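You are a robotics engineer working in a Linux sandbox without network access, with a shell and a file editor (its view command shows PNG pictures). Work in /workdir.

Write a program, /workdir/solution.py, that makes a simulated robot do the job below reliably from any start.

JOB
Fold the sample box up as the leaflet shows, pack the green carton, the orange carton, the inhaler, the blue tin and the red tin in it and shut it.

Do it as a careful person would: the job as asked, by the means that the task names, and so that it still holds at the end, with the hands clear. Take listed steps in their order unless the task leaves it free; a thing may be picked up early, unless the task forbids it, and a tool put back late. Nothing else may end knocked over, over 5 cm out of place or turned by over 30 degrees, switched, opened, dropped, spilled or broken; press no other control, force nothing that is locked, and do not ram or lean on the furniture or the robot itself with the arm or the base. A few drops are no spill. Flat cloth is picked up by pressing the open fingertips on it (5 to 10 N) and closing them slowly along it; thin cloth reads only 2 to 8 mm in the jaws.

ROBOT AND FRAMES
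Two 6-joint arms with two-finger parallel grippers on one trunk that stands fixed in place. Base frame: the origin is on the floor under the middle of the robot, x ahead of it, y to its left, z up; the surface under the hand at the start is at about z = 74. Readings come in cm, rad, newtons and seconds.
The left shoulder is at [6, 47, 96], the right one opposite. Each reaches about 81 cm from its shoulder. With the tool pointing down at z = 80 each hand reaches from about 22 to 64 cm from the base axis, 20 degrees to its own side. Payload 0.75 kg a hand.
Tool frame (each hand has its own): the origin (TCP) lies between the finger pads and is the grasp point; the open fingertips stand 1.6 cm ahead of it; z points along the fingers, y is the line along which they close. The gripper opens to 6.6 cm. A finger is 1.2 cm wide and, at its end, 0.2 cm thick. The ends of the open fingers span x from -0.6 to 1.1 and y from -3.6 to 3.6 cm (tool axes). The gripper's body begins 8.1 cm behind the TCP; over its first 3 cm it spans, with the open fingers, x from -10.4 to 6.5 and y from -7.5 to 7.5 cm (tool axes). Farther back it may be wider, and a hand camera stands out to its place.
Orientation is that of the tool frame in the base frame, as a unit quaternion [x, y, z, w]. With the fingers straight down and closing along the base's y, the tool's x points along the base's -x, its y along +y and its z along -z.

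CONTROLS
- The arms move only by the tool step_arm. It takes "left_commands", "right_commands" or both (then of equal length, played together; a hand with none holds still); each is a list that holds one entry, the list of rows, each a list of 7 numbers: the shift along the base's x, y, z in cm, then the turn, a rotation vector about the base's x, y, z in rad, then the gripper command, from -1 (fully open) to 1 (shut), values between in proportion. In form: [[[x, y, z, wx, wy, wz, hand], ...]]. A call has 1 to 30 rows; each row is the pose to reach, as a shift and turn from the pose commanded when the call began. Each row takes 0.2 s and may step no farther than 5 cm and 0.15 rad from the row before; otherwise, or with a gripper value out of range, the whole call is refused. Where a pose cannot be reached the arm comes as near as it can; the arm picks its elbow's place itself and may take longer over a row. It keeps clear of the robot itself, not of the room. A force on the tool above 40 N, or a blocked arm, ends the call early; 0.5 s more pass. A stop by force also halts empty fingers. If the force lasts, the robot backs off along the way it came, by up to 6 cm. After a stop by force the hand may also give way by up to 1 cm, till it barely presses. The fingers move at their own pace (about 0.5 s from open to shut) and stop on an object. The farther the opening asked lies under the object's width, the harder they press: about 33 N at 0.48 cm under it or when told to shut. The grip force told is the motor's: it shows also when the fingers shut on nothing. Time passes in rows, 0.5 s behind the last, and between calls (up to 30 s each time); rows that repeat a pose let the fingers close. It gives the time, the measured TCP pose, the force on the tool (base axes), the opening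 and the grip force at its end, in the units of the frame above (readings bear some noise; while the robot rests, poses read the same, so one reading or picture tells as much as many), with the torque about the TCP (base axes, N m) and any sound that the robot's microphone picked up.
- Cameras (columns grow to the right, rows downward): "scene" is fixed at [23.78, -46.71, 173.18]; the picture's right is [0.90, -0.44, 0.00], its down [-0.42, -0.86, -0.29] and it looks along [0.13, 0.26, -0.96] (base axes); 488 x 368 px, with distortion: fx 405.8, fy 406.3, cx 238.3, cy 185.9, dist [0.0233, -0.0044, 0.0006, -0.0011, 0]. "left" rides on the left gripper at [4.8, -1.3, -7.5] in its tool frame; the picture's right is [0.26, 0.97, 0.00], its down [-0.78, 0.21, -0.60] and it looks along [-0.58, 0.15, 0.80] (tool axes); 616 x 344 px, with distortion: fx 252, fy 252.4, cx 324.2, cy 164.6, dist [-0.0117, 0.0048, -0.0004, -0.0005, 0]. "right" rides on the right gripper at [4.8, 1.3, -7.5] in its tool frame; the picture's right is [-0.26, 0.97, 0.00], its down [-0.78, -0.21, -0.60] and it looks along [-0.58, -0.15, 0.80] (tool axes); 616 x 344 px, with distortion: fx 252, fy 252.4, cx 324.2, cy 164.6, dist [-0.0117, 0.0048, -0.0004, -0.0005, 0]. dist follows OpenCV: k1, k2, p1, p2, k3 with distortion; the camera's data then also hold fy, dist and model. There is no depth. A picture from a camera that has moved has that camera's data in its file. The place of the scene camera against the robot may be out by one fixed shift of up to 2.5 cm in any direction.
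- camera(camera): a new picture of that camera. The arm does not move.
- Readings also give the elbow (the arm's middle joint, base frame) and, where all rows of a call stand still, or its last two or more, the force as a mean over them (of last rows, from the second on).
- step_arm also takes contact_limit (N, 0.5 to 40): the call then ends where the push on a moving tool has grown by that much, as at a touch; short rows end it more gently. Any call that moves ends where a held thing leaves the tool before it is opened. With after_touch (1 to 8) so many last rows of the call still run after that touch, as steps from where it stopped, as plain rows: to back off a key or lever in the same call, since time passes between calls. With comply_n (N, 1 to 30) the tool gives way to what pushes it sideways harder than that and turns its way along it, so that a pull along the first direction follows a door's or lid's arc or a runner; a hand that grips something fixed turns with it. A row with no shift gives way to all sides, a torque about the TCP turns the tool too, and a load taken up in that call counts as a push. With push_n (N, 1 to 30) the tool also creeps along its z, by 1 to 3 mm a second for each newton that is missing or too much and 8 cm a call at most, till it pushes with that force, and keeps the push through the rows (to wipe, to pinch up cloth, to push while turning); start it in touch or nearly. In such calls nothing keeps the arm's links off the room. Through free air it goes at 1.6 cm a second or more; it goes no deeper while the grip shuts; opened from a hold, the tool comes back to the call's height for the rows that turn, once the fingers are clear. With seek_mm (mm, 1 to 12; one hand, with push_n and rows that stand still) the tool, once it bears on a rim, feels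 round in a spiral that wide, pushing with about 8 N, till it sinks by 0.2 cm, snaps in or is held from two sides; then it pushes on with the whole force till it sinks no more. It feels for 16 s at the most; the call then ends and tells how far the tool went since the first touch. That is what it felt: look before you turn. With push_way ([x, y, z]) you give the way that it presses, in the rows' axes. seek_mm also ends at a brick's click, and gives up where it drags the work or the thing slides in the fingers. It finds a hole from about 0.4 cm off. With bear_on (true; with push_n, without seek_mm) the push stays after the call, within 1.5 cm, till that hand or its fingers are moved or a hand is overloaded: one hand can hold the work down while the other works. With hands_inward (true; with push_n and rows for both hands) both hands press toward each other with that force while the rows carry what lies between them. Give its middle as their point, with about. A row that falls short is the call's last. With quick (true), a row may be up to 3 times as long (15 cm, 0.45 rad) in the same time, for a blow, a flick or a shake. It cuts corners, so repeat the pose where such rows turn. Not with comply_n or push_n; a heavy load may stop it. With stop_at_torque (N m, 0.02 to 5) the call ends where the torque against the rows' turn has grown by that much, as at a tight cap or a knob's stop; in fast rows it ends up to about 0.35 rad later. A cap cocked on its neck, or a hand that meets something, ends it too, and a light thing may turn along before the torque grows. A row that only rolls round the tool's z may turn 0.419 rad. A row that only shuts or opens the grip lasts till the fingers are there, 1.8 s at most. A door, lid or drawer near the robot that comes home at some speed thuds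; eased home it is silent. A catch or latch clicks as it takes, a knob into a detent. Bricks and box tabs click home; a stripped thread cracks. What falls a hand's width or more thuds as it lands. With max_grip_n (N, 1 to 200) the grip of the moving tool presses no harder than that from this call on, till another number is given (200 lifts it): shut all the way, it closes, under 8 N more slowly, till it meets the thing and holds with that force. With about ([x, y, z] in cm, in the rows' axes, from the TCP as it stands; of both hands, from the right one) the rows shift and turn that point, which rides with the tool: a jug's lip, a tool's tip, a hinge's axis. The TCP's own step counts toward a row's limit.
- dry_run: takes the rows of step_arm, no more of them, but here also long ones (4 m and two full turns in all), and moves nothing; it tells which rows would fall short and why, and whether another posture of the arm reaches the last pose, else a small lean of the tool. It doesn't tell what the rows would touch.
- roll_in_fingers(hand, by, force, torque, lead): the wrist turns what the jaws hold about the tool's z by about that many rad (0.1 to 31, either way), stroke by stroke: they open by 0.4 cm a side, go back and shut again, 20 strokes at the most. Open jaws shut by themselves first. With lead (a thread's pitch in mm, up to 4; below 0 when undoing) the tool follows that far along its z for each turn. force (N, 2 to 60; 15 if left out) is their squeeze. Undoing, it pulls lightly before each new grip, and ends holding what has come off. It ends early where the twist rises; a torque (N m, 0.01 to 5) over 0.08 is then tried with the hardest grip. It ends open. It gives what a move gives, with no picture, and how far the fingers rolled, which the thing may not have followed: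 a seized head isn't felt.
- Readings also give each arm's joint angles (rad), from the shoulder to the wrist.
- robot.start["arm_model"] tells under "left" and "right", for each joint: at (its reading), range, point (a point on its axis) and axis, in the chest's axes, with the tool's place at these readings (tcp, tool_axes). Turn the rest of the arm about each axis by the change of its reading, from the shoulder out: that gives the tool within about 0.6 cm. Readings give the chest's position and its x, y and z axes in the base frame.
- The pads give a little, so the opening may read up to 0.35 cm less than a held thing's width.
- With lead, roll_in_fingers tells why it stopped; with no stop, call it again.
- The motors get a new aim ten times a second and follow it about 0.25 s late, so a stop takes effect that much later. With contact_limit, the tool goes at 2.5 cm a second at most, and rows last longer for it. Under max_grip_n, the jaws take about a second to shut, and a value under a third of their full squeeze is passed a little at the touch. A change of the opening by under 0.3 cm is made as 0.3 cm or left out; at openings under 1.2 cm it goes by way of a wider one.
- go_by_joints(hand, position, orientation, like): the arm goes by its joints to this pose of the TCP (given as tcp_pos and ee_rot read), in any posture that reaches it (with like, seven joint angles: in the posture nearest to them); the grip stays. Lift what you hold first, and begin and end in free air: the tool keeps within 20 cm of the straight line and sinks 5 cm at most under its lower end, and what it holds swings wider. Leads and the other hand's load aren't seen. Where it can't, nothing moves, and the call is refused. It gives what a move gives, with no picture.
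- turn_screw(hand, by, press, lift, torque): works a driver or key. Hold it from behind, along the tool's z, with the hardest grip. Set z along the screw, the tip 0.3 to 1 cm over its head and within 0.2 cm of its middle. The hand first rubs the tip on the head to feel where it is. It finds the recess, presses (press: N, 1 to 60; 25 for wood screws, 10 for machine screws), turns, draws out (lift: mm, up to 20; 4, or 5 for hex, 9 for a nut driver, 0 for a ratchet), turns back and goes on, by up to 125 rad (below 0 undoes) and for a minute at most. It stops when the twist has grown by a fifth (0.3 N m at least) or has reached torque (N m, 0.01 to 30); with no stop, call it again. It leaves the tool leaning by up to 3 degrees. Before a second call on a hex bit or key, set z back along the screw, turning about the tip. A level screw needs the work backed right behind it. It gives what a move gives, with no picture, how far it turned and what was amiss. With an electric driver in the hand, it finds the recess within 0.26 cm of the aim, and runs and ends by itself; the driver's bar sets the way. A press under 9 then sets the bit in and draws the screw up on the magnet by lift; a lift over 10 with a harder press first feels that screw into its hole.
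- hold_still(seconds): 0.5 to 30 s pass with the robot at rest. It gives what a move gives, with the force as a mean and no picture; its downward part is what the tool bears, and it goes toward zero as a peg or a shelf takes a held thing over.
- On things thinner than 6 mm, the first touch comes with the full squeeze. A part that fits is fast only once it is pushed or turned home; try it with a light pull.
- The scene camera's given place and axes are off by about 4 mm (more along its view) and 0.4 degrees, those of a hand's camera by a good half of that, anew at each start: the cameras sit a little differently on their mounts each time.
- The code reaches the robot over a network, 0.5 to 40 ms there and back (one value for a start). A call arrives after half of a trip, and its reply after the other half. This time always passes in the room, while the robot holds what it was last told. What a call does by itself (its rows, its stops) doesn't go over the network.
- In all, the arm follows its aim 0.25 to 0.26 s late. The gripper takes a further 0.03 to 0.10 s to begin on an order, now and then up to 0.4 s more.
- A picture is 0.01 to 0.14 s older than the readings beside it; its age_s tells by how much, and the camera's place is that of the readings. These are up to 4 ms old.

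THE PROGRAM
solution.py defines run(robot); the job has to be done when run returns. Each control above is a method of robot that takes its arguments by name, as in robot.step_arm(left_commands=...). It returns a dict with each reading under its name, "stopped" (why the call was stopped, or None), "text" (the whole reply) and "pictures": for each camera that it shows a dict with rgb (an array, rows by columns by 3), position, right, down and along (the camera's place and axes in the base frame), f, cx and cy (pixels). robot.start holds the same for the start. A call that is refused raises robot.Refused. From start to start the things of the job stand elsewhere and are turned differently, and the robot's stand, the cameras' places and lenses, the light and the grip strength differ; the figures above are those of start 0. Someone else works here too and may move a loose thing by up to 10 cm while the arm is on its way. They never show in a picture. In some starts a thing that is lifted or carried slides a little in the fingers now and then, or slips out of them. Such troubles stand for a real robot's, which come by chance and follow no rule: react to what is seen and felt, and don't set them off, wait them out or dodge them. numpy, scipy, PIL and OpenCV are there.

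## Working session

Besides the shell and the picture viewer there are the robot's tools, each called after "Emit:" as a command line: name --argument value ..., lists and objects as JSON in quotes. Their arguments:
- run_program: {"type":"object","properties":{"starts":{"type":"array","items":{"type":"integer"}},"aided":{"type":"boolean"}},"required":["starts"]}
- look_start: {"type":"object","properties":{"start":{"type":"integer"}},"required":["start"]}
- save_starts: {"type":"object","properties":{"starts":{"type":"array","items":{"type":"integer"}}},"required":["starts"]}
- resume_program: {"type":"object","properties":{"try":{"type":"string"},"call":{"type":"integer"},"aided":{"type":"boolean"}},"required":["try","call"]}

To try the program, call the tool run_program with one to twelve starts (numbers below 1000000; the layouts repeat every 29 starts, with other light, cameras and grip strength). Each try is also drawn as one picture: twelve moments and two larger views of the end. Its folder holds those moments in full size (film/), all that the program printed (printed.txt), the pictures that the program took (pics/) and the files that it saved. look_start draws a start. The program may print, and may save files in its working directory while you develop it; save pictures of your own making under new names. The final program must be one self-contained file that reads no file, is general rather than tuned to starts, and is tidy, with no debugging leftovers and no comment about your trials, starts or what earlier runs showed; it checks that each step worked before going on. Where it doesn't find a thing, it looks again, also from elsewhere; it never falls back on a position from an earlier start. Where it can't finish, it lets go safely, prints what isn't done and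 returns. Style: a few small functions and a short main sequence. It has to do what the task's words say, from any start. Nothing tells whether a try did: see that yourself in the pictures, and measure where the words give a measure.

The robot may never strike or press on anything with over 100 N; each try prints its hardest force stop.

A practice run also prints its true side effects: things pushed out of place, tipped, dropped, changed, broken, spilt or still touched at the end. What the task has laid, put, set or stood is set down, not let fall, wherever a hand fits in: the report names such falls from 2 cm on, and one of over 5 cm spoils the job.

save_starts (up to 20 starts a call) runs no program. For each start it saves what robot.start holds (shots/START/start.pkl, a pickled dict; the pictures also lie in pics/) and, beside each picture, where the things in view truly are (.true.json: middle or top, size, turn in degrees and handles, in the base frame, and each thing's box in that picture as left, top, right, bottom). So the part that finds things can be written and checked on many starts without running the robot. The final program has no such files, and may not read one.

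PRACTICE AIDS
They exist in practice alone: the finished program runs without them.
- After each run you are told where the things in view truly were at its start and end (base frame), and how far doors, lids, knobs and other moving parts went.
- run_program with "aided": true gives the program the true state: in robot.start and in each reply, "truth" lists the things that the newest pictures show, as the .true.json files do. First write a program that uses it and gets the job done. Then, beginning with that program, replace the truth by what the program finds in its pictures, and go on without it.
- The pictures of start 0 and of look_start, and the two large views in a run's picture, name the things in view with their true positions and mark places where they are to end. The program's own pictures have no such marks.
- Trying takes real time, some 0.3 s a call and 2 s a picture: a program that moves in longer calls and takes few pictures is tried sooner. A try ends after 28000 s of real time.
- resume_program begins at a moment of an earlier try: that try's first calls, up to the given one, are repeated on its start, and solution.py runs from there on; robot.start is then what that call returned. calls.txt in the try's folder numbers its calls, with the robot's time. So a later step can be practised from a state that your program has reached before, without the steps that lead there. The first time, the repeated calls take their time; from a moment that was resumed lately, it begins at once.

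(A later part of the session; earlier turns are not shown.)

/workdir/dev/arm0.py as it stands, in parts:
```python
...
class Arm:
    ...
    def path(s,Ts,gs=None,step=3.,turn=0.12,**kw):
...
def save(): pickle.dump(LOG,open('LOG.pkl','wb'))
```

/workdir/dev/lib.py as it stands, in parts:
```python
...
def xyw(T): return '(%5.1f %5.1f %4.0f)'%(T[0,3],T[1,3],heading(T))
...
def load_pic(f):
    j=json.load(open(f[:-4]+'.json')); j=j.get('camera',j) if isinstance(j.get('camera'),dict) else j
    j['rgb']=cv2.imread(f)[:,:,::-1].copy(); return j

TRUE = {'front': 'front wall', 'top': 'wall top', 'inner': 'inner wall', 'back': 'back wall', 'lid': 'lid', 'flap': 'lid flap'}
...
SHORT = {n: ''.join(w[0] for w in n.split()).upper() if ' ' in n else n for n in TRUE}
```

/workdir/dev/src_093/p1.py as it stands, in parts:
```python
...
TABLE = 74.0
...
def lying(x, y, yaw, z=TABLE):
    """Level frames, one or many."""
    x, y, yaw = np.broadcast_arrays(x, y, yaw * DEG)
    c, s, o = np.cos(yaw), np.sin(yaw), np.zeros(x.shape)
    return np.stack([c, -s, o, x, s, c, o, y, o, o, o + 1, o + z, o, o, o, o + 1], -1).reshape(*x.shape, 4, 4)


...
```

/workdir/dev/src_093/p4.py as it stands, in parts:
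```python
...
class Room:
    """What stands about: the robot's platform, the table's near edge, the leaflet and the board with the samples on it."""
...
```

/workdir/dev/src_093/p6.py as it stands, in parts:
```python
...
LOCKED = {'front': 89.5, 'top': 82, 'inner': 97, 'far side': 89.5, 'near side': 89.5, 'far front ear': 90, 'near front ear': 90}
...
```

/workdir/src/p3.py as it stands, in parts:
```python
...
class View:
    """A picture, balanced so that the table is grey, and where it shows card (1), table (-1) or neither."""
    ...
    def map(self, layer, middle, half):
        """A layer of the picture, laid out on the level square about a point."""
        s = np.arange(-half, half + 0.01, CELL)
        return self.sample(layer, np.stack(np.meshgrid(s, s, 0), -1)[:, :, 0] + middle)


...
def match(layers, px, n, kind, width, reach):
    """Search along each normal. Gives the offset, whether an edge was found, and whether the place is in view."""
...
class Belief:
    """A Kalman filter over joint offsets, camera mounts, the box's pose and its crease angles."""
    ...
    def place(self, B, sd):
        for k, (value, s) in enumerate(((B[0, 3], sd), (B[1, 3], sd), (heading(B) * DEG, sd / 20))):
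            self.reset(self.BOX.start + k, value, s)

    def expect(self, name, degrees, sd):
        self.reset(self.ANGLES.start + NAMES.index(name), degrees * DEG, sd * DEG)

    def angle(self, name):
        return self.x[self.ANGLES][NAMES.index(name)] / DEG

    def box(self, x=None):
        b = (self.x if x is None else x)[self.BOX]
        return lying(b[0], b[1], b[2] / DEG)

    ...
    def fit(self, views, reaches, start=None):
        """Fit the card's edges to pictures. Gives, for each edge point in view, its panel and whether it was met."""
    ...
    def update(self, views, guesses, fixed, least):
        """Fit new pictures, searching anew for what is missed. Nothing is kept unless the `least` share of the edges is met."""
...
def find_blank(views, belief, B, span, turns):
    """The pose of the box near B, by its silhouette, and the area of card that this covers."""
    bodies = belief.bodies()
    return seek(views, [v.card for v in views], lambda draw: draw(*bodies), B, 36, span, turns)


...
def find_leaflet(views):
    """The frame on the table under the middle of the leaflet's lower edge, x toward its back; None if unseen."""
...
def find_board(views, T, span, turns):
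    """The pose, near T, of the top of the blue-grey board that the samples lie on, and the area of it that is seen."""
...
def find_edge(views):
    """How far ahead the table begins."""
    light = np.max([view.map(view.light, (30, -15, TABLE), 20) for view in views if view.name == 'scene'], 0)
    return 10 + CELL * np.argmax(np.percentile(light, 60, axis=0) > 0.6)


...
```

```bash
cd /workdir/runs/093_start211 && ls pics | tail -90 | grep png | tr '\n' ' '; sed -n 820,875p calls.txt | tr '\n' ';'
```

```text
711_right.png 718_scene.png 719_left.png 720_right.png 745_scene.png 746_left.png 747_right.png 752_left.png 760_scene.png 769_scene.png 770_left.png 771_right.png 773_left.png 780_scene.png 785_scene.png 786_left.png 787_right.png 789_left.png 796_scene.png 802_scene.png 803_left.png 804_right.png 806_left.png 814_scene.png 820_scene.png 821_left.png 822_right.png 824_left.png 826_left.png 833_scene.png 839_scene.png 840_left.png 841_right.png 879_scene.png 880_left.png 881_right.png 885_scene.png 886_left.png 887_right.png 924_scene.png 925_left.png 926_right.png 967_scene.png 968_left.png 969_right.png 820 1247.2 s step_arm;821 1248.2 s step_arm;822 1249.1 s step_arm;823 1249.9 s step_arm;824 1250.8 s step_arm;825 1251.6 s step_arm;826 1252.3 s step_arm;827 1253.3 s step_arm;828 1254.0 s step_arm;829 1254.8 s step_arm;830 1256.2 s step_arm;831 1257.0 s step_arm;832 1258.1 s step_arm;833 1259.3 s step_arm;834 1260.1 s step_arm;835 1261.7 s step_arm;836 1262.5 s step_arm;837 1264.0 s step_arm;838 1265.3 s step_arm;839 1268.0 s step_arm;840 1269.8 s step_arm;841 1269.8 s camera;842 1269.9 s camera;843 1270.0 s camera;844 1275.9 s step_arm;845 1279.3 s step_arm;846 1281.0 s step_arm;847 1281.1 s camera;848 1281.1 s camera;849 1281.2 s camera;850 1285.1 s step_arm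;851 1286.3 s step_arm;852 1289.5 s step_arm;853 1290.7 s step_arm;854 1291.4 s step_arm;855 1292.4 s step_arm;856 1293.7 s step_arm;857 1294.5 s step_arm;858 1295.2 s step_arm;859 1296.0 s step_arm;860 1300.2 s step_arm;861 1301.7 s step_arm;862 1302.4 s step_arm;863 1303.6 s step_arm;864 1304.3 s step_arm;865 1306.3 s step_arm;866 1307.3 s step_arm;867 1308.0 s step_arm;868 1309.2 s step_arm;869 1310.1 s step_arm;870 1310.8 s step_arm;871 1311.6 s step_arm;872 1313.0 s step_arm;873 1313.7 s step_arm;874 1314.4 s step_arm;875 1315.4 s step_arm;
```

```bash
cd /workdir/runs/093_start211/pics && python - <<'E'
from PIL import Image, ImageDraw
rows=[(820,821,822),(839,840,841),(879,880,881),(924,925,926)]
rows=[(833,None,None)]*0+rows
import glob
W=Image.new('RGB',(488+616*2,368*4))
for r,ks in enumerate(rows):
    x=0
    for k,n in zip(ks,('scene','left','right')):
        im=Image.open(f'{k}_{n}.png'); ImageDraw.Draw(im).text((5,5),f'{k}',fill='yellow'); W.paste(im,(x,368*r)); x+=im.width
W.save('/tmp/v.png')
E
ls | sort -n | grep png | tail -40 | tr '\n' ' '
```

```text
814_scene.png 820_scene.png 821_left.png 822_right.png 824_left.png 826_left.png 833_scene.png 839_scene.png 840_left.png 841_right.png 879_scene.png 880_left.png 881_right.png 885_scene.png 886_left.png 887_right.png 924_scene.png 925_left.png 926_right.png 967_scene.png 968_left.png 969_right.png 1007_scene.png 1008_left.png 1009_right.png 1013_scene.png 1014_left.png 1015_right.png 1019_scene.png 1020_left.png 1021_right.png 1025_scene.png 1026_left.png 1027_right.png 1031_scene.png 1032_left.png 1033_right.png 1037_scene.png 1038_left.png 1039_right.png 
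```

View /tmp/v.png

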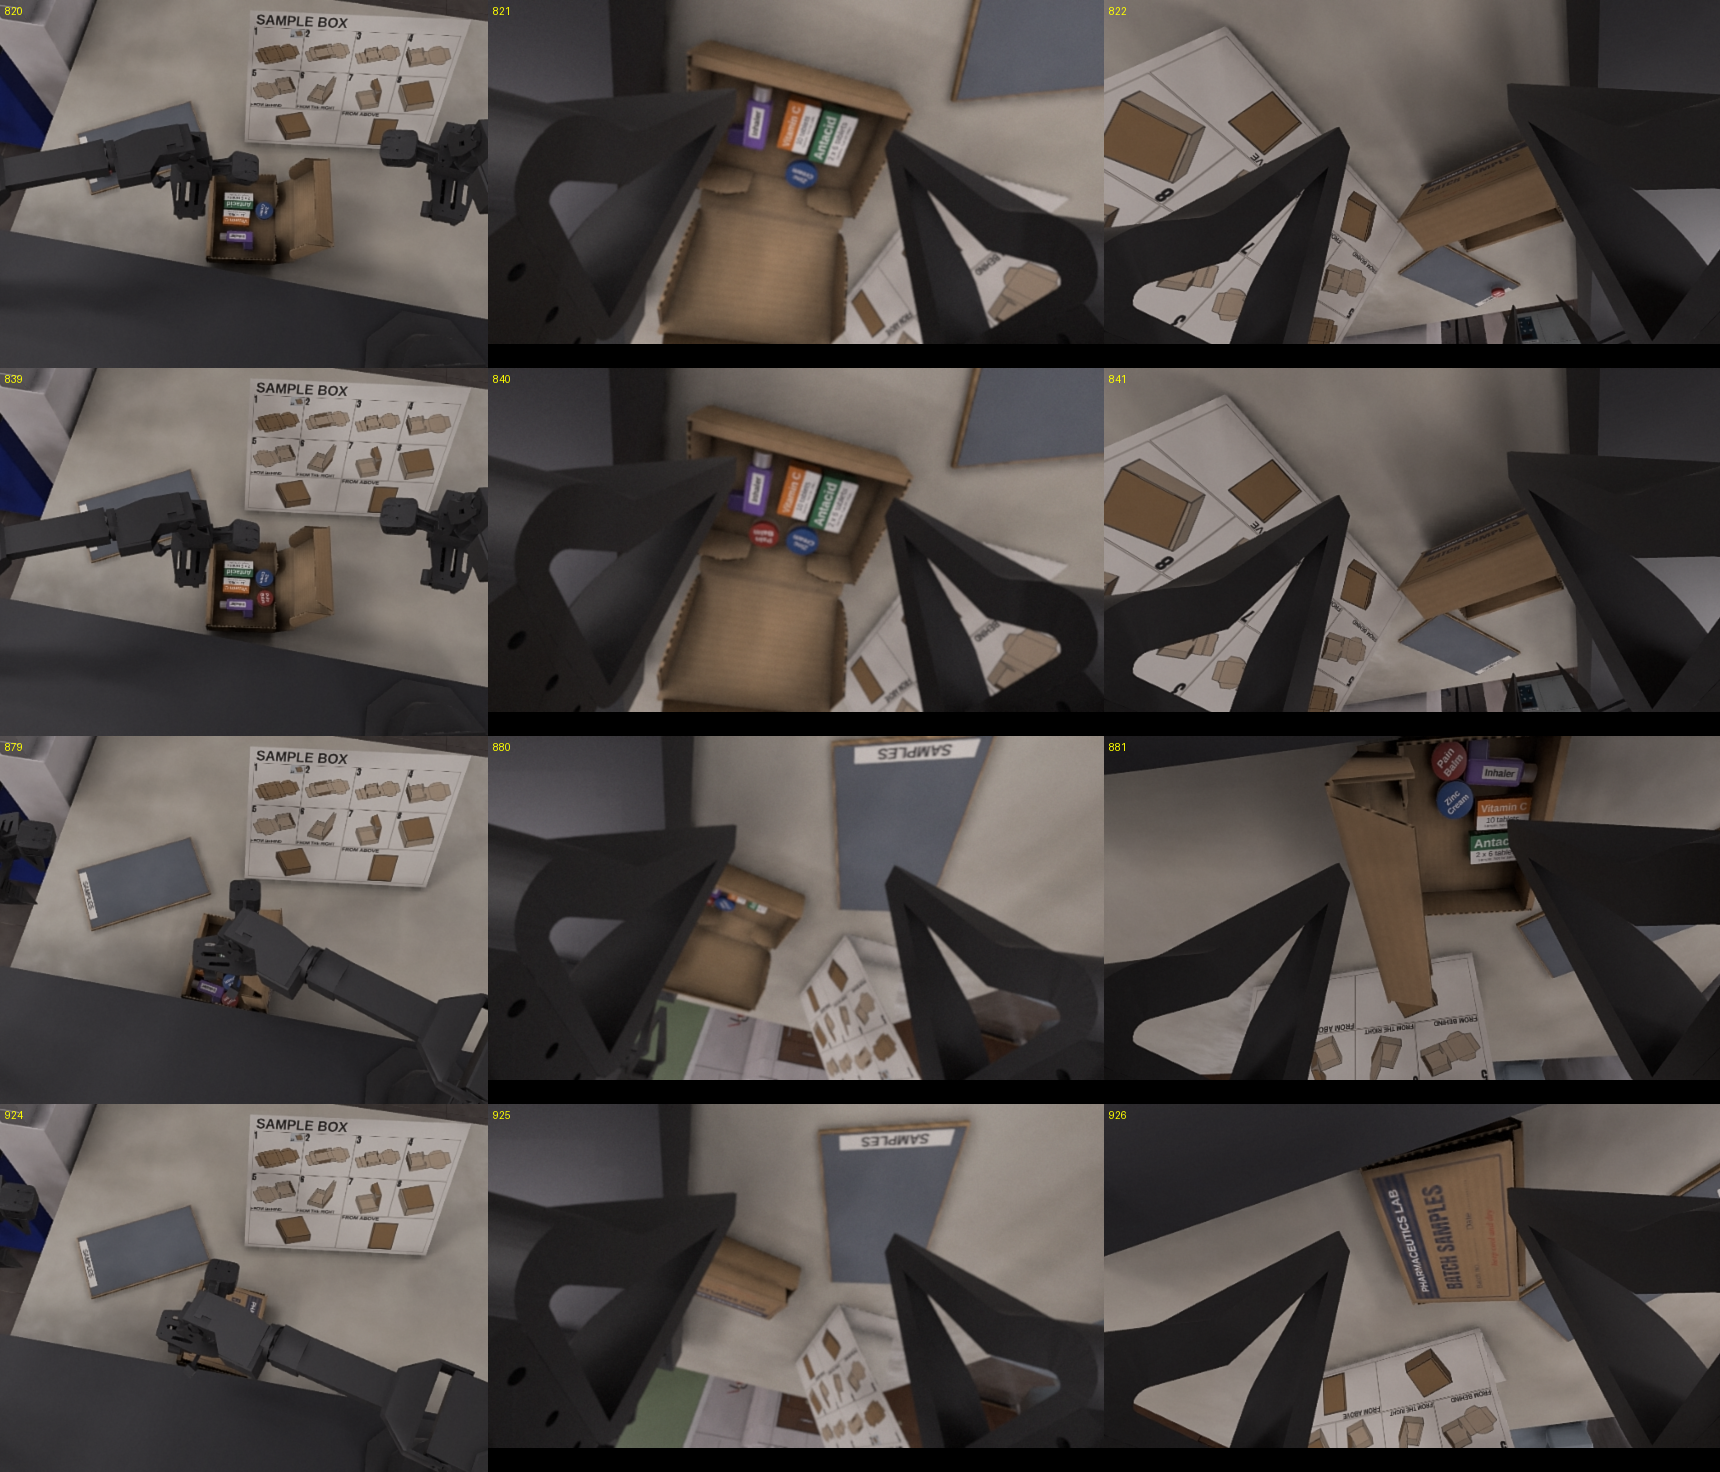

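```bash
cd /workdir && cat > dev/sheet.py <<'E'
import sys,glob,os,re
from PIL import Image, ImageDraw
runs=sorted(glob.glob('/workdir/runs/%s_start*'%sys.argv[1]))
W=Image.new('RGB',(3*(308+308)+0,4*230+0)); W=Image.new('RGB',(4*480,6*270))
for i,r in enumerate(runs):
    ks=sorted((int(re.match(r'\d+',os.path.basename(p))[0]),p) for p in glob.glob(r+'/pics/*.png'))
    # last look during packing = last triple followed by a long gap after a lone scene picture
    lone=[k for j,(k,p) in enumerate(ks[:-1]) if 'scene' in p and ks[j+1][0]!=k+1]
    left=next(p for k,p in ks if k>lone[-1] and 'left' in p)
    right=ks[-1][1]
    n=sum('scene' in p for k,p in ks if k>lone[-1])-1
    for j,p in enumerate((left,right)):
        im=Image.open(p).resize((480,270)); ImageDraw.Draw(im).text((5,5),r.split('/')[-1]+' looks %d'%n,fill='yellow'); W.paste(im,((i%2*2+j)*480,i//2*270))
    print(r.split('/')[-1],'looks after packing',n)
W.save('/tmp/v.png')
E
python dev/sheet.py 093
```

```text
093_start200 looks after packing 1
093_start201 looks after packing 1
093_start202 looks after packing 0
093_start203 looks after packing 1
093_start204 looks after packing 1
093_start205 looks after packing 2
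093_start206 looks after packing 1
093_start207 looks after packing 1
093_start208 looks after packing 1
093_start209 looks after packing 1
093_start210 looks after packing 1
093_start211 looks after packing 10
```

View /tmp/v.png

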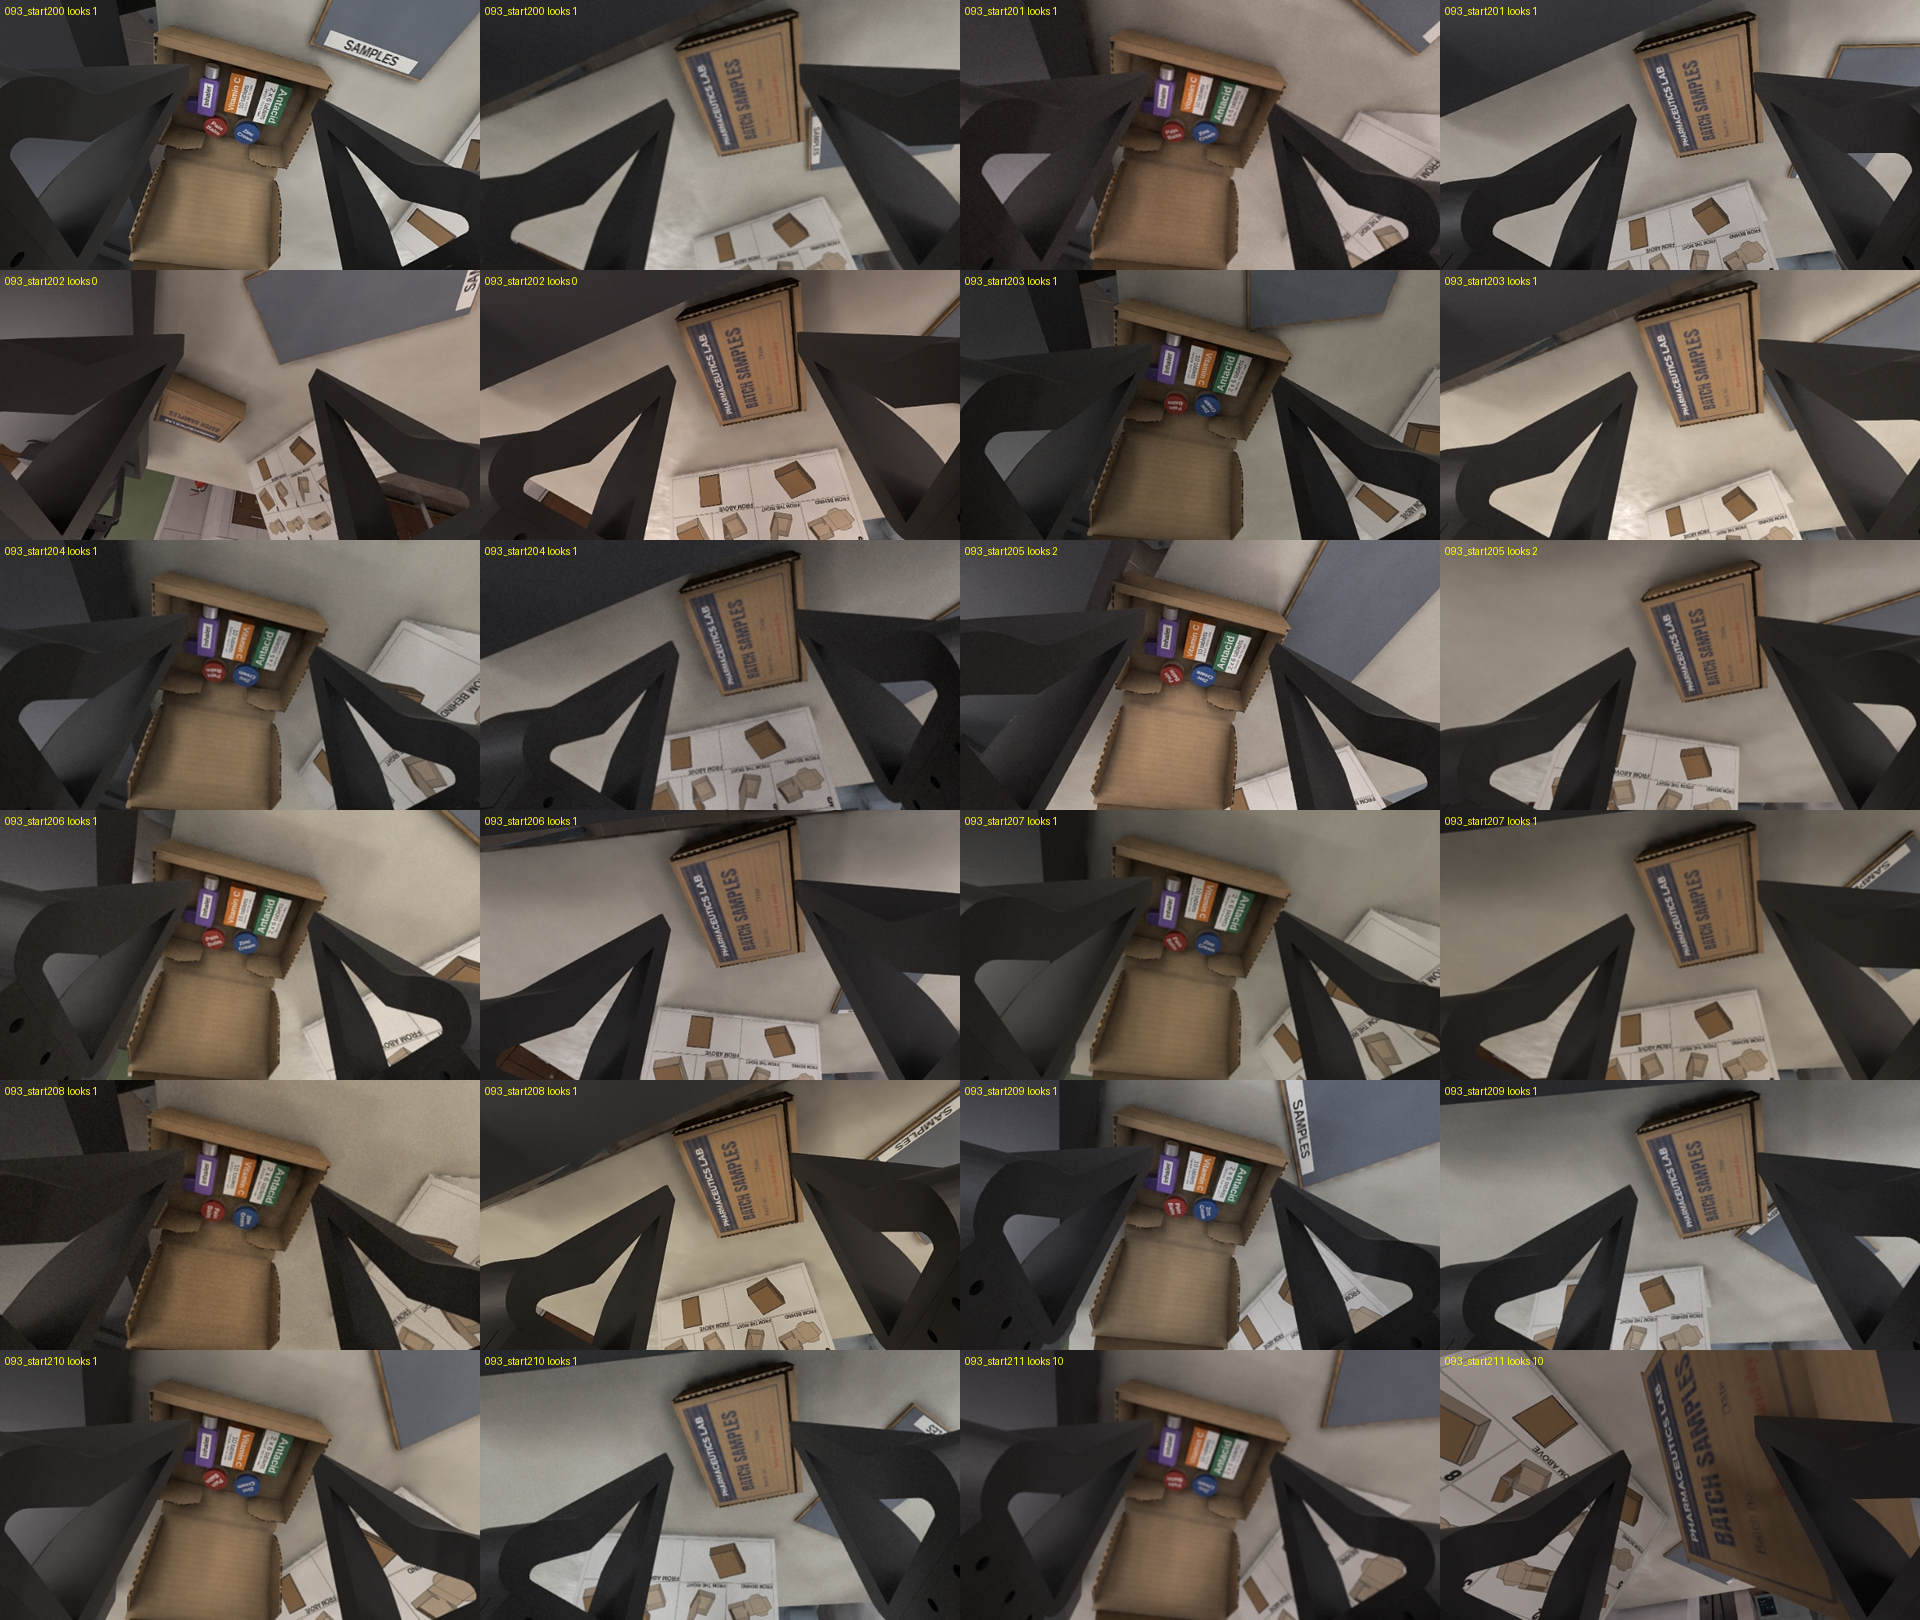

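```bash
cd /workdir/runs && for r in 202 205; do ls 093_start$r/pics | sort -n | grep png | tail -24 | tr '\n' ' '; echo; tail -100 093_start$r/calls.txt | grep camera | tr '\n' ';'; echo; done; cat 093_start211/pics/839_scene.json; nproc; cat ../dev/s11.py
```

```text
792_right.png 794_left.png 803_scene.png 808_scene.png 809_left.png 810_right.png 812_left.png 821_scene.png 822_left.png 823_right.png 825_left.png 833_scene.png 838_scene.png 839_left.png 840_right.png 842_left.png 849_scene.png 850_left.png 851_right.png 853_left.png 854_scene.png 892_scene.png 893_left.png 894_right.png 
766 1132.0 s camera;771 1139.1 s camera;772 1139.2 s camera;773 1139.2 s camera;775 1143.0 s camera;784 1153.7 s camera;785 1153.7 s camera;786 1153.7 s camera;788 1156.0 s camera;796 1171.6 s camera;801 1178.7 s camera;802 1178.8 s camera;803 1178.8 s camera;805 1181.8 s camera;812 1188.1 s camera;813 1188.2 s camera;814 1188.2 s camera;816 1191.6 s camera;817 1191.7 s camera;855 1242.2 s camera;856 1242.3 s camera;857 1242.3 s camera;
779_scene.png 780_left.png 781_right.png 783_left.png 790_scene.png 796_scene.png 797_left.png 798_right.png 800_left.png 807_scene.png 814_scene.png 815_left.png 816_right.png 818_left.png 826_scene.png 833_scene.png 834_left.png 835_right.png 842_scene.png 843_left.png 844_right.png 885_scene.png 886_left.png 887_right.png 
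755 1126.3 s camera;761 1133.4 s camera;762 1133.5 s camera;763 1133.5 s camera;765 1136.9 s camera;772 1147.9 s camera;779 1156.7 s camera;780 1156.8 s camera;781 1156.8 s camera;783 1160.7 s camera;791 1173.0 s camera;798 1181.8 s camera;799 1181.9 s camera;800 1181.9 s camera;807 1201.5 s camera;808 1201.6 s camera;809 1201.6 s camera;850 1251.7 s camera;851 1251.7 s camera;852 1251.8 s camera;
{"position": [-0.33, -15.14, 171.08], "right": [0.1812, -0.9834, 0.0], "down": [-0.9148, -0.1686, -0.3671], "along": [0.361, 0.0665, -0.9302], "f": 460.0, "cx": 238.3, "cy": 185.9, "fy": 460.5, "dist": [0.0233, -0.0044, 0.0006, -0.0011, 0], "model": "radial", "age_s": 0.017}2
"""s11.py RUNGLOB : the tuck, call by call"""
from lib import *
for d in sorted(sum([glob.glob('/workdir/runs/%s*'%a) for a in sys.argv[1:]],[])):
    run=d.split('/')[-1]; recs=records(run); C=calls(run)
    for i,c in enumerate(C):
        if c[5]=='tuck_flap' and 'left_commands' in c[2] and C[i-1][5]=='follow' and 'right_commands' in C[i-1][2] and re.search(r'lid=[56]',c[4]):
            st=max([r for r in recs if r['after']['t']<c[0]],key=lambda r:r['after']['t'])['after']; b=belief_of(st); out=[]; last=None; E=None
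            for t,name,kw,r,br,who in C[i:i+18]:
                if who=='let_go' : break
                m=re.match(r'\((\S+) (\S+) (\S+)\) tilt (\S+) (.*)',br); a=dict(x.split('=') for x in m[5].split())
                side='left' if 'left_commands' in kw else 'right'
                T=inv(b.box())@fk(1*SIGN['left'],np.delete(r['left_joint angles'],2)+b.x[Belief.JOINTS['left']]); p=at(T,TIP)
                s='%s%s/%s/%s'%('(%.1f %.1f)'%(p[1],p[2]) if side=='left' else 'R',a.get('back'),a.get('lid'),a.get('flap'))
                if side==last and out and len(out)>1 and 'dup' not in out[-1]: out[-1]=s+' dup'
                else: out.append(s)
                last=side
            tb=st['truth']['sample box']; E=inv(lying(*tb['centre'][:2],tb['yaw']-180))@b.box()
            print(run,'off %.1f'%E[1,3],' '.join(o.replace(' dup','') for o in out[:9]))
```

```bash
cd /workdir/dev && python s11.py 092 2>&1 | cut -c1-220 | head -60; cat cl.py
```

```text
092_start118 off -0.0 (7.8 10.4)90/63/66 (6.3 8.9)90/63/78 (5.4 7.8)87/67/101 R85/70/98 (5.6 6.8)85/70/99 R87/74/100 (6.2 5.7)87/74/95 R89/76/97 (7.2 8.3)90/76/97
092_start58 off 0.1 (7.6 10.3)90/62/69 (6.4 9.0)90/63/79 (5.6 7.8)89/65/104 (5.4 7.8)89/65/108 R88/68/108 (5.6 6.9)89/66/109 R90/69/110 (6.0 5.9)90/69/106 R89/80/102
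092_start61 off -0.1 (7.8 10.5)90/64/68 (5.5 7.6)90/65/110 (5.5 7.6)90/65/112 R90/63/115 (5.7 7.0)90/63/112 R90/68/114 (6.1 6.0)90/68/107 R90/75/106 (7.1 7.7)90/75/97
092_start63 off 0.1 (7.7 10.2)90/63/70 (6.3 9.0)90/64/79 (5.6 7.8)88/66/104 R86/70/105 (5.7 7.0)87/69/102 R87/74/103 (6.0 6.0)88/73/101 R89/78/100 (7.2 7.5)89/78/96
092_start69 off -0.3 (7.6 10.2)90/61/70 (6.2 8.8)90/62/88 (5.4 7.7)90/63/110 R90/62/113 (5.6 7.0)90/62/110 R90/67/109 (6.0 6.1)90/66/107 R87/83/93 (7.2 7.6)87/83/93
092_start71 off 0.2 (7.9 10.6)90/62/68 (5.5 7.8)89/64/108 (5.5 7.7)89/64/109 R89/67/110 (5.6 6.9)90/65/110 R90/69/112 (6.1 6.0)90/69/105 R88/76/101 (6.9 7.7)88/76/96
092_start73 off 0.3 (7.6 10.6)90/62/71 (6.2 8.8)90/62/83 (5.4 7.8)90/63/110 R90/64/115 (5.7 7.0)90/63/111 R90/70/114 (6.0 6.0)90/70/108 R89/77/108 (7.3 7.6)89/76/96
092_start74 off -0.5 (7.8 10.5)90/62/67 (6.4 9.0)90/63/81 (5.6 7.6)88/66/102 (5.4 7.7)88/66/106 R86/68/106 (5.6 6.8)88/65/105 R90/68/107 (6.0 6.1)90/67/104 R87/81/93
092_start75 off 0.4 (7.7 10.5)90/63/68 (5.5 7.7)89/65/105 (5.3 7.9)89/65/108 R87/69/107 (5.6 7.0)89/66/104 R90/71/109 (6.1 6.0)90/71/103 R90/75/103 (6.9 7.9)90/75/98
092_start76 off -0.1 (7.7 10.4)90/64/67 (6.3 8.9)90/64/80 (5.5 7.7)90/64/111 R90/61/118 (5.6 6.9)90/60/116 R90/62/116 (5.8 6.0)90/64/113 R91/67/109 (8.1 5.9)90/67/91
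092_start76 off -0.1 (8.1 5.9)90/67/91 R90/68/84
092_start76 off -0.1 (7.9 10.2)90/63/46 (6.4 8.8)90/65/79 (5.6 7.9)89/66/101 (5.5 7.7)88/66/106 R86/72/106 (5.7 6.9)88/69/105 R90/70/109 (5.9 6.0)90/69/109 R90/74/110
092_start77 off -0.0 (7.8 10.3)90/62/75 (6.3 9.1)90/62/80 (5.6 7.8)88/66/100 (5.4 7.8)88/66/104 R88/69/105 (5.8 6.6)89/67/103 R90/69/106 (6.1 6.1)90/68/103 R89/81/95
092_start84 off -0.4 (7.7 10.4)90/62/70 (6.4 8.9)90/63/81 (5.6 7.9)90/64/104 (5.4 7.9)90/64/109 R90/62/113 (5.8 6.7)90/62/104 R90/62/105 (6.0 6.0)90/63/100 R86/84/105
"""cl.py RUN t0 t1 [crease] : calls with the fingertips in the (true box) crease frame"""
from lib import *
run,t0,t1=sys.argv[1],float(sys.argv[2]),float(sys.argv[3])
C=crease(sys.argv[4]) if len(sys.argv)>4 else np.eye(4)
recs=records(run); st=min(recs,key=lambda r:abs(r['after']['t']-t0))['after']; b=belief_of(st)
tb=st['truth']['sample box']; old={}
for t,name,kw,r,br,who in calls(run):
    if not t0<=t<=t1: continue
    side='left' if 'left_commands' in kw else 'right'
    m=re.match(r'\((\S+) (\S+) (\S+)\) tilt (\S+) (.*)',br)
    if m:
        B=lying(*map(float,m.groups()[:3])); new=dict(x.split('=') for x in m[5].split())
        if 'off' not in old: old['off']=inv(B)@b.box()
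        ch=' '.join('%s=%s'%kv for kv in new.items() if old.get(kv[0])!=kv[1]); old.update(new); B=B@old['off']
    else: B,ch=b.box(),''
    T=inv(B@C)@fk(SIGN[side],np.delete(r[side+'_joint angles'],2)+b.x[Belief.JOINTS[side]]); w=r[side+'_gripper_width']
    f=lambda p:'(%.1f %.1f %.1f)'%tuple(p)
    o={k:v for k,v in kw.items() if 'commands' not in k and k!='push_way'}
    print('%.1f'%t,side[0],who[:8],'n%d'%len(kw[side+'_commands'][0]),' '.join('%s=%s'%(k[:4],v) for k,v in o.items()),f(at(T,TIP-Y*w/2)),f(at(T,TIP+Y*w/2)),'w%.2f g%.0f'%(w,r[side+'_grip_force']),'F(%.0f %.0f %.0f)'%tuple((B@C)[:3,:3].T@r[side+'_wrist_force']),m and '[%s %s %s t%s]'%m.groups()[:4],ch,'STOP' if r['stopped'] else '')
```

```bash
cd /workdir/runs && python - <<'E'
from PIL import Image, ImageDraw
ps=['093_start202/pics/813_left','093_start202/pics/822_left','093_start202/pics/839_left','093_start202/pics/850_left','093_start202/pics/853_left','093_start202/pics/854_scene','093_start211/pics/839_scene','093_start211/pics/885_scene','093_start211/pics/967_scene','093_start211/pics/969_right','093_start211/pics/1007_scene','093_start211/pics/1009_right']
ps[0]='093_start202/pics/809_left'
W=Image.new('RGB',(616*3,368*4))
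for i,p in enumerate(ps):
    im=Image.open(p+'.png'); ImageDraw.Draw(im).text((5,5),p,fill='yellow'); W.paste(im,(616*(i%3),368*(i//3)))
W.save('/tmp/v.png')
E
cat ../dev/lib.py | head -70
```

```text
import glob,os,sys,pickle,json,time
for _f in sorted(glob.glob('/workdir/src/p[0-9].py')): exec(compile(open(_f).read(),_f,'exec'),globals())
np.set_printoptions(precision=2,suppress=True,linewidth=170)
def things(n):
    T={}
    for f in glob.glob(f'/workdir/shots/{n}/pics/*.true.json'):
        for t in json.load(open(f))['things']: T[t['name']]=t
    return T
def grid(ims,n):
    ims=list(ims); h=max(i.shape[0] for i in ims); w=max(i.shape[1] for i in ims)
    ims=[cv2.copyMakeBorder(i,0,h-i.shape[0],0,w-i.shape[1],0) for i in ims]
    while len(ims)%n: ims.append(ims[0]*0)
    return np.vstack([np.hstack(ims[i:i+n]) for i in range(0,len(ims),n)])
def xyw(T): return '(%5.1f %5.1f %4.0f)'%(T[0,3],T[1,3],heading(T))
def records(run):
    d=glob.glob('/workdir/runs/%s'%run)[0]; out=[]
    with open(d+'/looks.pkl','rb') as f:
        try:
            while True: out.append(pickle.load(f))
        except EOFError: pass
    return out
def calls(run):
    d=glob.glob('/workdir/runs/%s'%run)[0]; out=[]
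    with open(d+'/calls.pkl','rb') as f:
        try:
            while True: out.append(pickle.load(f))
        except EOFError: pass
    return out
def belief_of(st):
    import copy; b=Belief(); b.__dict__.update(copy.deepcopy(st['belief'])); return b
def views_of(rec,b):
    return [View(n,dict(p,rgb=cv2.imdecode(p['png'],1)),b) for n,p in rec['pics']]
def bgr(v,label=''):
    im=np.ascontiguousarray(v.pic['rgb'][:,:,::-1]); cv2.putText(im,label,(4,16),0,0.55,(255,0,255),2); return im
def load_pic(f):
    j=json.load(open(f[:-4]+'.json')); j=j.get('camera',j) if isinstance(j.get('camera'),dict) else j
    j['rgb']=cv2.imread(f)[:,:,::-1].copy(); return j

TRUE = {'front': 'front wall', 'top': 'wall top', 'inner': 'inner wall', 'back': 'back wall', 'lid': 'lid', 'flap': 'lid flap'}
for _a, _b in (('far', 'left'), ('near', 'right')):
    TRUE.update({_a + ' side': _b + ' side', _a + ' front ear': _b + ' front ear', _a + ' back ear': _b + ' back ear', _a + ' wing': _b + ' lid wing'})
SHORT = {n: ''.join(w[0] for w in n.split()).upper() if ' ' in n else n for n in TRUE}
```

View /tmp/v.png

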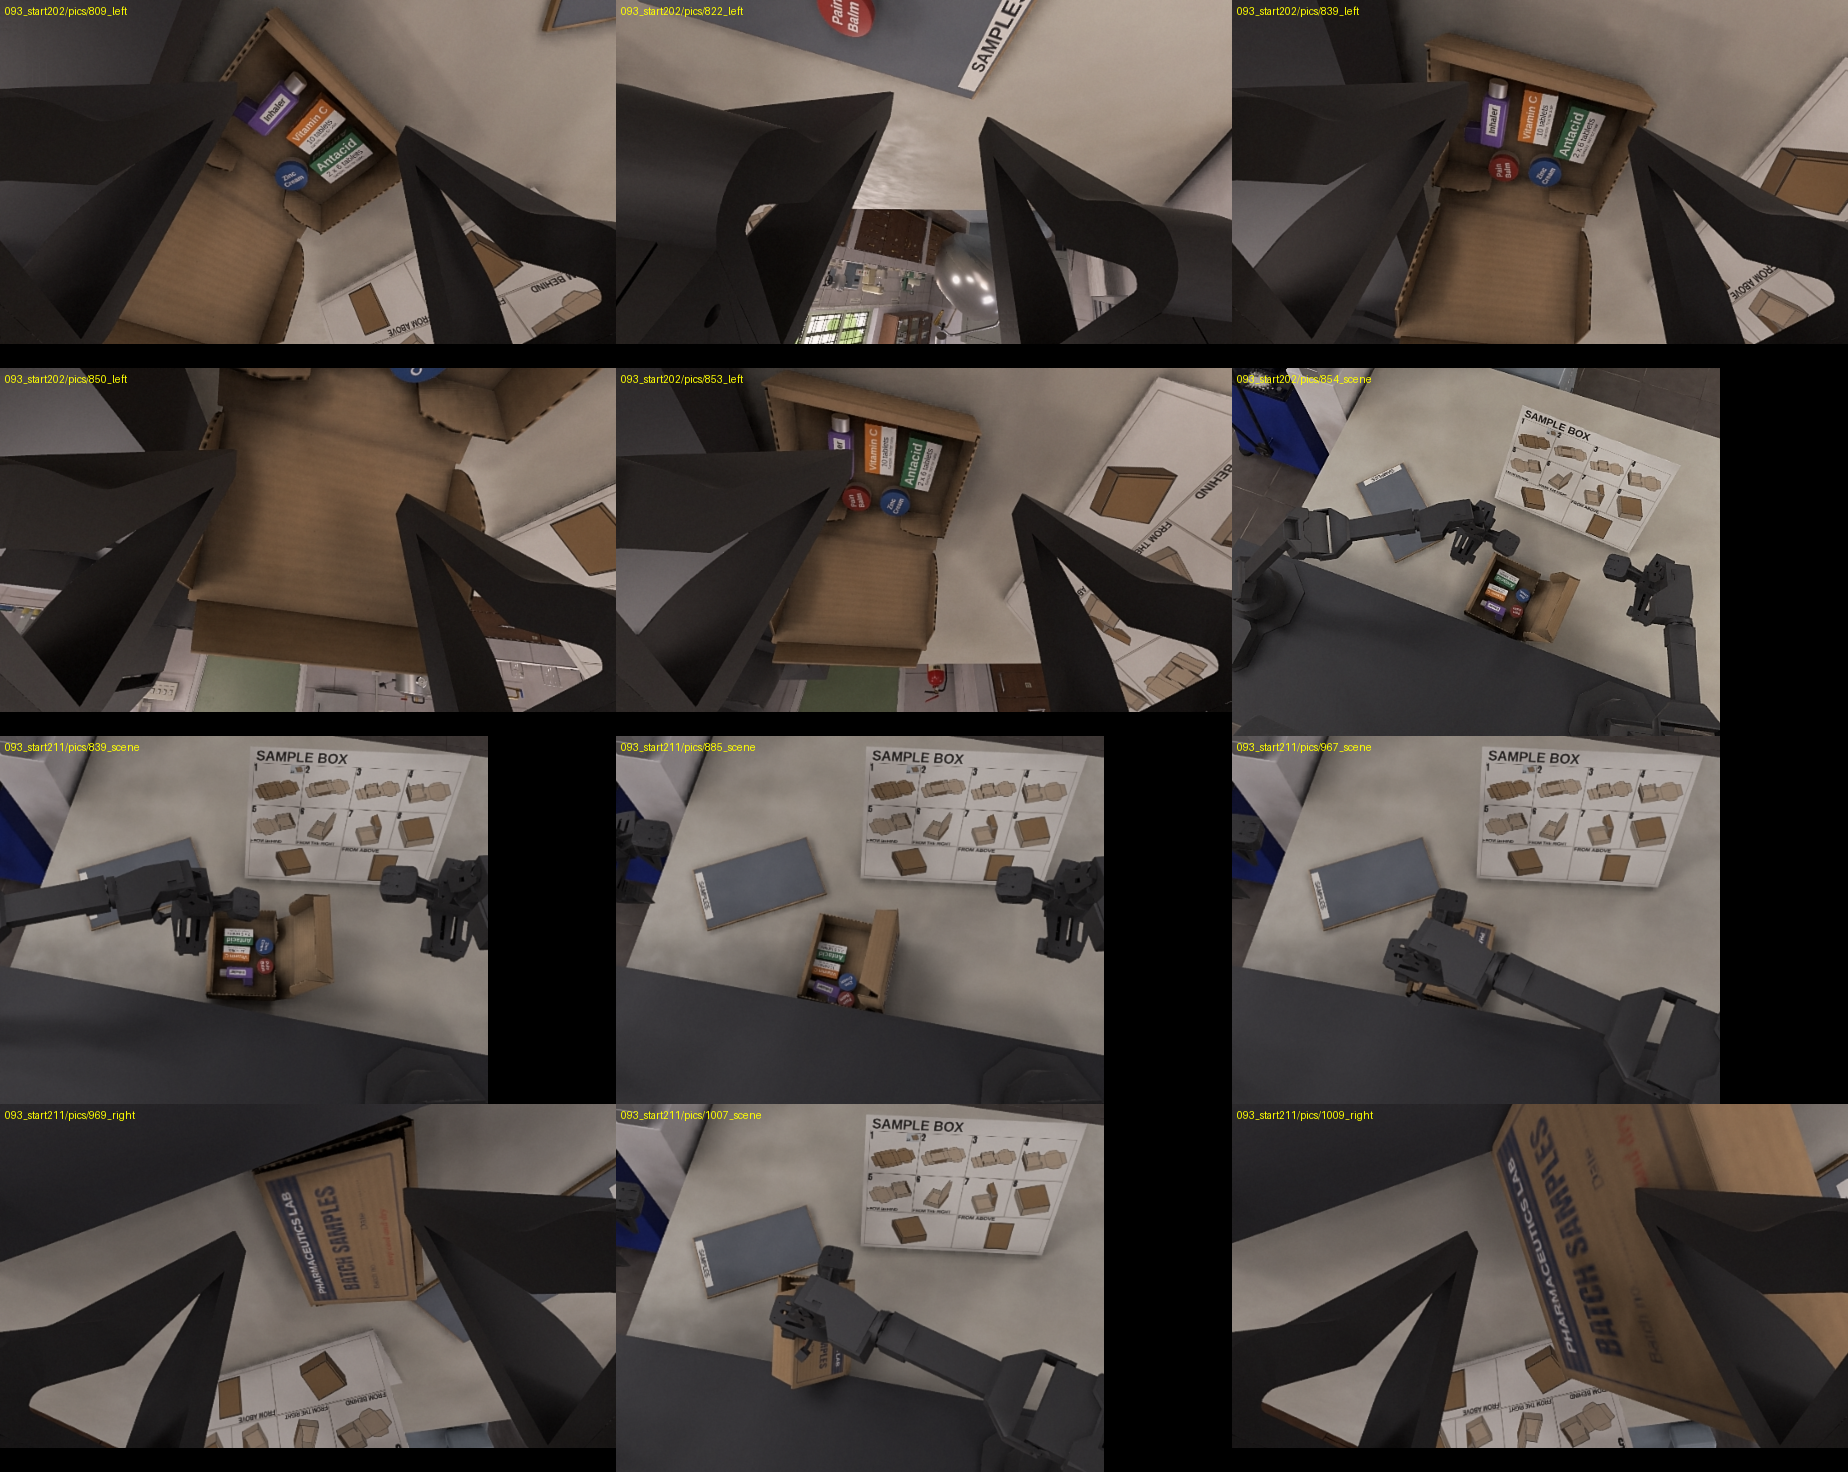

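```bash
cd /workdir/dev && cat > rebuild.py <<'E'
"""rebuild.py RUN PICNO X Y YAW: the job's state at the look whose scene picture has this number (unaided runs)"""
from lib import *
run,no=sys.argv[1],int(sys.argv[2])
d='/workdir/runs/'+run
P=sorted((int(os.path.basename(p).split('_')[0]),os.path.basename(p).split('_')[1][:-4],p) for p in glob.glob(d+'/pics/*.png'))
b=Belief(); V=lambda e:View(e[1],load_pic(e[2]),b)
print([(k,n) for k,n,_ in P[:26]])
P0=[e for e in P if e[0]>2]
views=[V(P0[0])]
B,area=find_blank(views,b,lying(35,-18,0),22,range(-45,46,5)); b.place(B,4)
b.fit(views,(10,7,4,3),find_blank(views,b,B,5,range(-6,7,2))[0]); i=1
for count in (8,6):
    for _ in range(count):
        v=V(P0[i]); i+=1
        b.fit([v],(14,10,7,4,3,3),find_blank([v],b,b.box(),6,range(-8,9,2))[0]); views.append(v)
    views+=[V(P0[i]),V(P0[i+1])]; i+=2
room=Room(); room.edge,room.leaflet=find_edge(views),find_leaflet(views)[0]
room.board=find_board(views,lying(47,15,0,TABLE+0.9),22,range(0,180,6))[0]; room.load=0
print('start',xyw(b.box()),'board',xyw(room.board))
for n,a in {**LOCKED,'far wing':92,'near wing':92,'flap':68,'back':38,'lid':30,'far back ear':86,'near back ear':86}.items(): b.expect(n,a,3)
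b.place(lying(*map(float,sys.argv[3:6])),3)
triples=[P[j:j+3] for j in range(len(P)-2) if [e[1] for e in P[j:j+3]]==['scene','left','right'] and P[j][0]<=no][-6:]
for t in triples:
    ok=b.update([V(e) for e in t],{'back':38,'lid':30} if t is triples[0] else {},LOCKED,0.4)
    print(t[0][0],ok,xyw(b.box()),' '.join('%s=%.0f'%(SHORT[n],b.angle(n)) for n in TRUE))
pickle.dump(dict(belief=b.__dict__,room=room.__dict__),open('/workdir/dev/state_%s.pkl'%run,'wb'))
E
python rebuild.py 093_start211 839 30 -11 -5; sed -n 795,822p ../runs/093_start211/calls.txt | tr '\n' ';'
```

```text
[(0, 'left'), (0, 'right'), (0, 'scene'), (4, 'scene'), (6, 'right'), (9, 'right'), (11, 'right'), (14, 'right'), (16, 'right'), (19, 'right'), (21, 'right'), (24, 'right'), (26, 'scene'), (27, 'right'), (29, 'left'), (32, 'left'), (34, 'left'), (37, 'left'), (39, 'left'), (42, 'left'), (45, 'scene'), (46, 'left'), (67, 'scene'), (68, 'left'), (69, 'right'), (82, 'scene')]
start ( 33.4 -15.2  -18) board ( 44.2  16.2   30)
745 True ( 30.5 -10.4   10) front=89 top=82 inner=97 back=43 lid=22 flap=68 FS=89 FFE=90 FBE=86 FW=94 NS=90 NFE=90 NBE=85 NW=95
769 True ( 30.6 -10.4    9) front=89 top=82 inner=97 back=43 lid=23 flap=69 FS=90 FFE=90 FBE=88 FW=93 NS=90 NFE=90 NBE=86 NW=97
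785 True ( 30.8 -10.4    9) front=89 top=82 inner=97 back=43 lid=22 flap=70 FS=90 FFE=90 FBE=89 FW=93 NS=89 NFE=90 NBE=86 NW=96
802 True ( 30.8 -10.4    9) front=89 top=82 inner=97 back=43 lid=22 flap=72 FS=90 FFE=90 FBE=89 FW=93 NS=89 NFE=90 NBE=86 NW=96
820 True ( 30.8 -10.5    9) front=89 top=82 inner=97 back=43 lid=22 flap=74 FS=90 FFE=90 FBE=89 FW=93 NS=89 NFE=90 NBE=86 NW=96
839 True ( 30.9 -10.5    9) front=89 top=82 inner=97 back=44 lid=22 flap=75 FS=90 FFE=90 FBE=89 FW=93 NS=89 NFE=90 NBE=86 NW=96
795 1208.3 s camera;796 1209.1 s step_arm;797 1210.8 s step_arm;798 1212.4 s step_arm;799 1214.0 s step_arm;800 1216.6 s step_arm;801 1216.6 s camera;802 1216.7 s camera;803 1216.8 s camera;804 1221.1 s step_arm;805 1222.2 s step_arm;806 1228.8 s step_arm;807 1229.9 s step_arm;808 1230.7 s step_arm;809 1232.0 s step_arm;810 1232.8 s step_arm;811 1234.1 s step_arm;812 1234.9 s step_arm;813 1235.8 s step_arm;814 1236.6 s step_arm;815 1240.8 s step_arm;816 1242.8 s step_arm;817 1243.6 s step_arm;818 1244.5 s step_arm;819 1245.3 s step_arm;820 1247.2 s step_arm;821 1248.2 s step_arm;822 1249.1 s step_arm;
```

```bash
cd /workdir && for r in 092_start76 091_start109 092_start84; do grep -n -A12 "== shut" runs/$r/log.txt | cut -c1-230; t=$(grep "== shut" runs/$r/log.txt | awk '{print $NF}'); awk -v t=$t '$2>t-2 && $2<t+8' runs/$r/calls.txt | tr '\n' ';'; echo; done
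```

```text
167:== shut the lid 1339
168-> lower_lid 
169-> tuck_flap 
170-   ! 1379.8 row 3 (right hand): the force at 41 N  < move follow lower
171-  FAILED in tuck_flap a move was stopped
172-look 1402.2 (30.8 -7.2 -5.3) off (-0.1 -0.1 0.5) front=89 top=86(-4) inner=94(+3) back=49 lid=38 flap=35(+33)* FS=89 FFE=90 FBE=89 FW=90 NS=89 NFE=90 NBE=88(+4) NW=95 | 0.81 again
173-> lower_lid 
174-> tuck_flap 
175-look 1454.9 (30.9 -6.8 -4.9) off (-0.1 -0.1 0.2) front=89 top=86(-5) inner=93(+4) back=88 lid=93(-3) flap=86 FS=89 FFE=90 FBE=89 FW=90 NS=89 NFE=90 NBE=89(+3) NW=95 | 0.94
176-DONE 1455
177-cpu 79 mem 244
886 1339.0 s step_arm;887 1339.0 s camera;888 1339.1 s camera;889 1343.3 s step_arm;890 1344.4 s step_arm;
139:== shut the lid 1058
140-> lower_lid 
141-> tuck_flap 
142-   ! 1098.9 row 3 (right hand): the force at 40 N  < move follow lower
143-  FAILED in tuck_flap a move was stopped
144-look 1117.8 (30.5 -6.8 -5.7) off (0.0 0.0 0.6) front=89 top=86(-4) inner=93(+4) back=49(-5) lid=37(+6) flap=66(+7) FS=89 FFE=90 FBE=88(-5) FW=90 NS=89 NFE=90 NBE=88 NW=93(-3) | 0.82 again
145-> lower_lid 
146-> tuck_flap 
147-look 1172.0 (30.5 -6.5 -5.4) off (0.1 0.1 0.9) front=89 top=86(-4) inner=93(+4) back=87 lid=92 flap=88 FS=89 FFE=90 FBE=89(-6) FW=90 NS=89 NFE=90 NBE=89 NW=93(-3) | 0.85
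148-DONE 1172
149-cpu 55 mem 244
705 1058.2 s step_arm;706 1058.2 s camera;707 1058.3 s camera;708 1058.3 s camera;709 1062.8 s step_arm;710 1063.7 s step_arm;
167:== shut the lid 1288
168-> lower_lid 
169-> tuck_flap 
170-look 1341.2 (30.6 -10.8 -6.8) off (-0.5 -0.5 -0.5) front=90 top=83 inner=96 back=87 lid=92 flap=88 FS=89 FFE=90 FBE=89 FW=90 NS=89 NFE=90 NBE=89 NW=94 | 0.88
171-DONE 1341
172-cpu 57 mem 244
851 1288.4 s step_arm;852 1288.4 s camera;853 1288.5 s camera;854 1288.5 s camera;855 1293.4 s step_arm;856 1294.1 s step_arm;857 1295.0 s step_arm;
```

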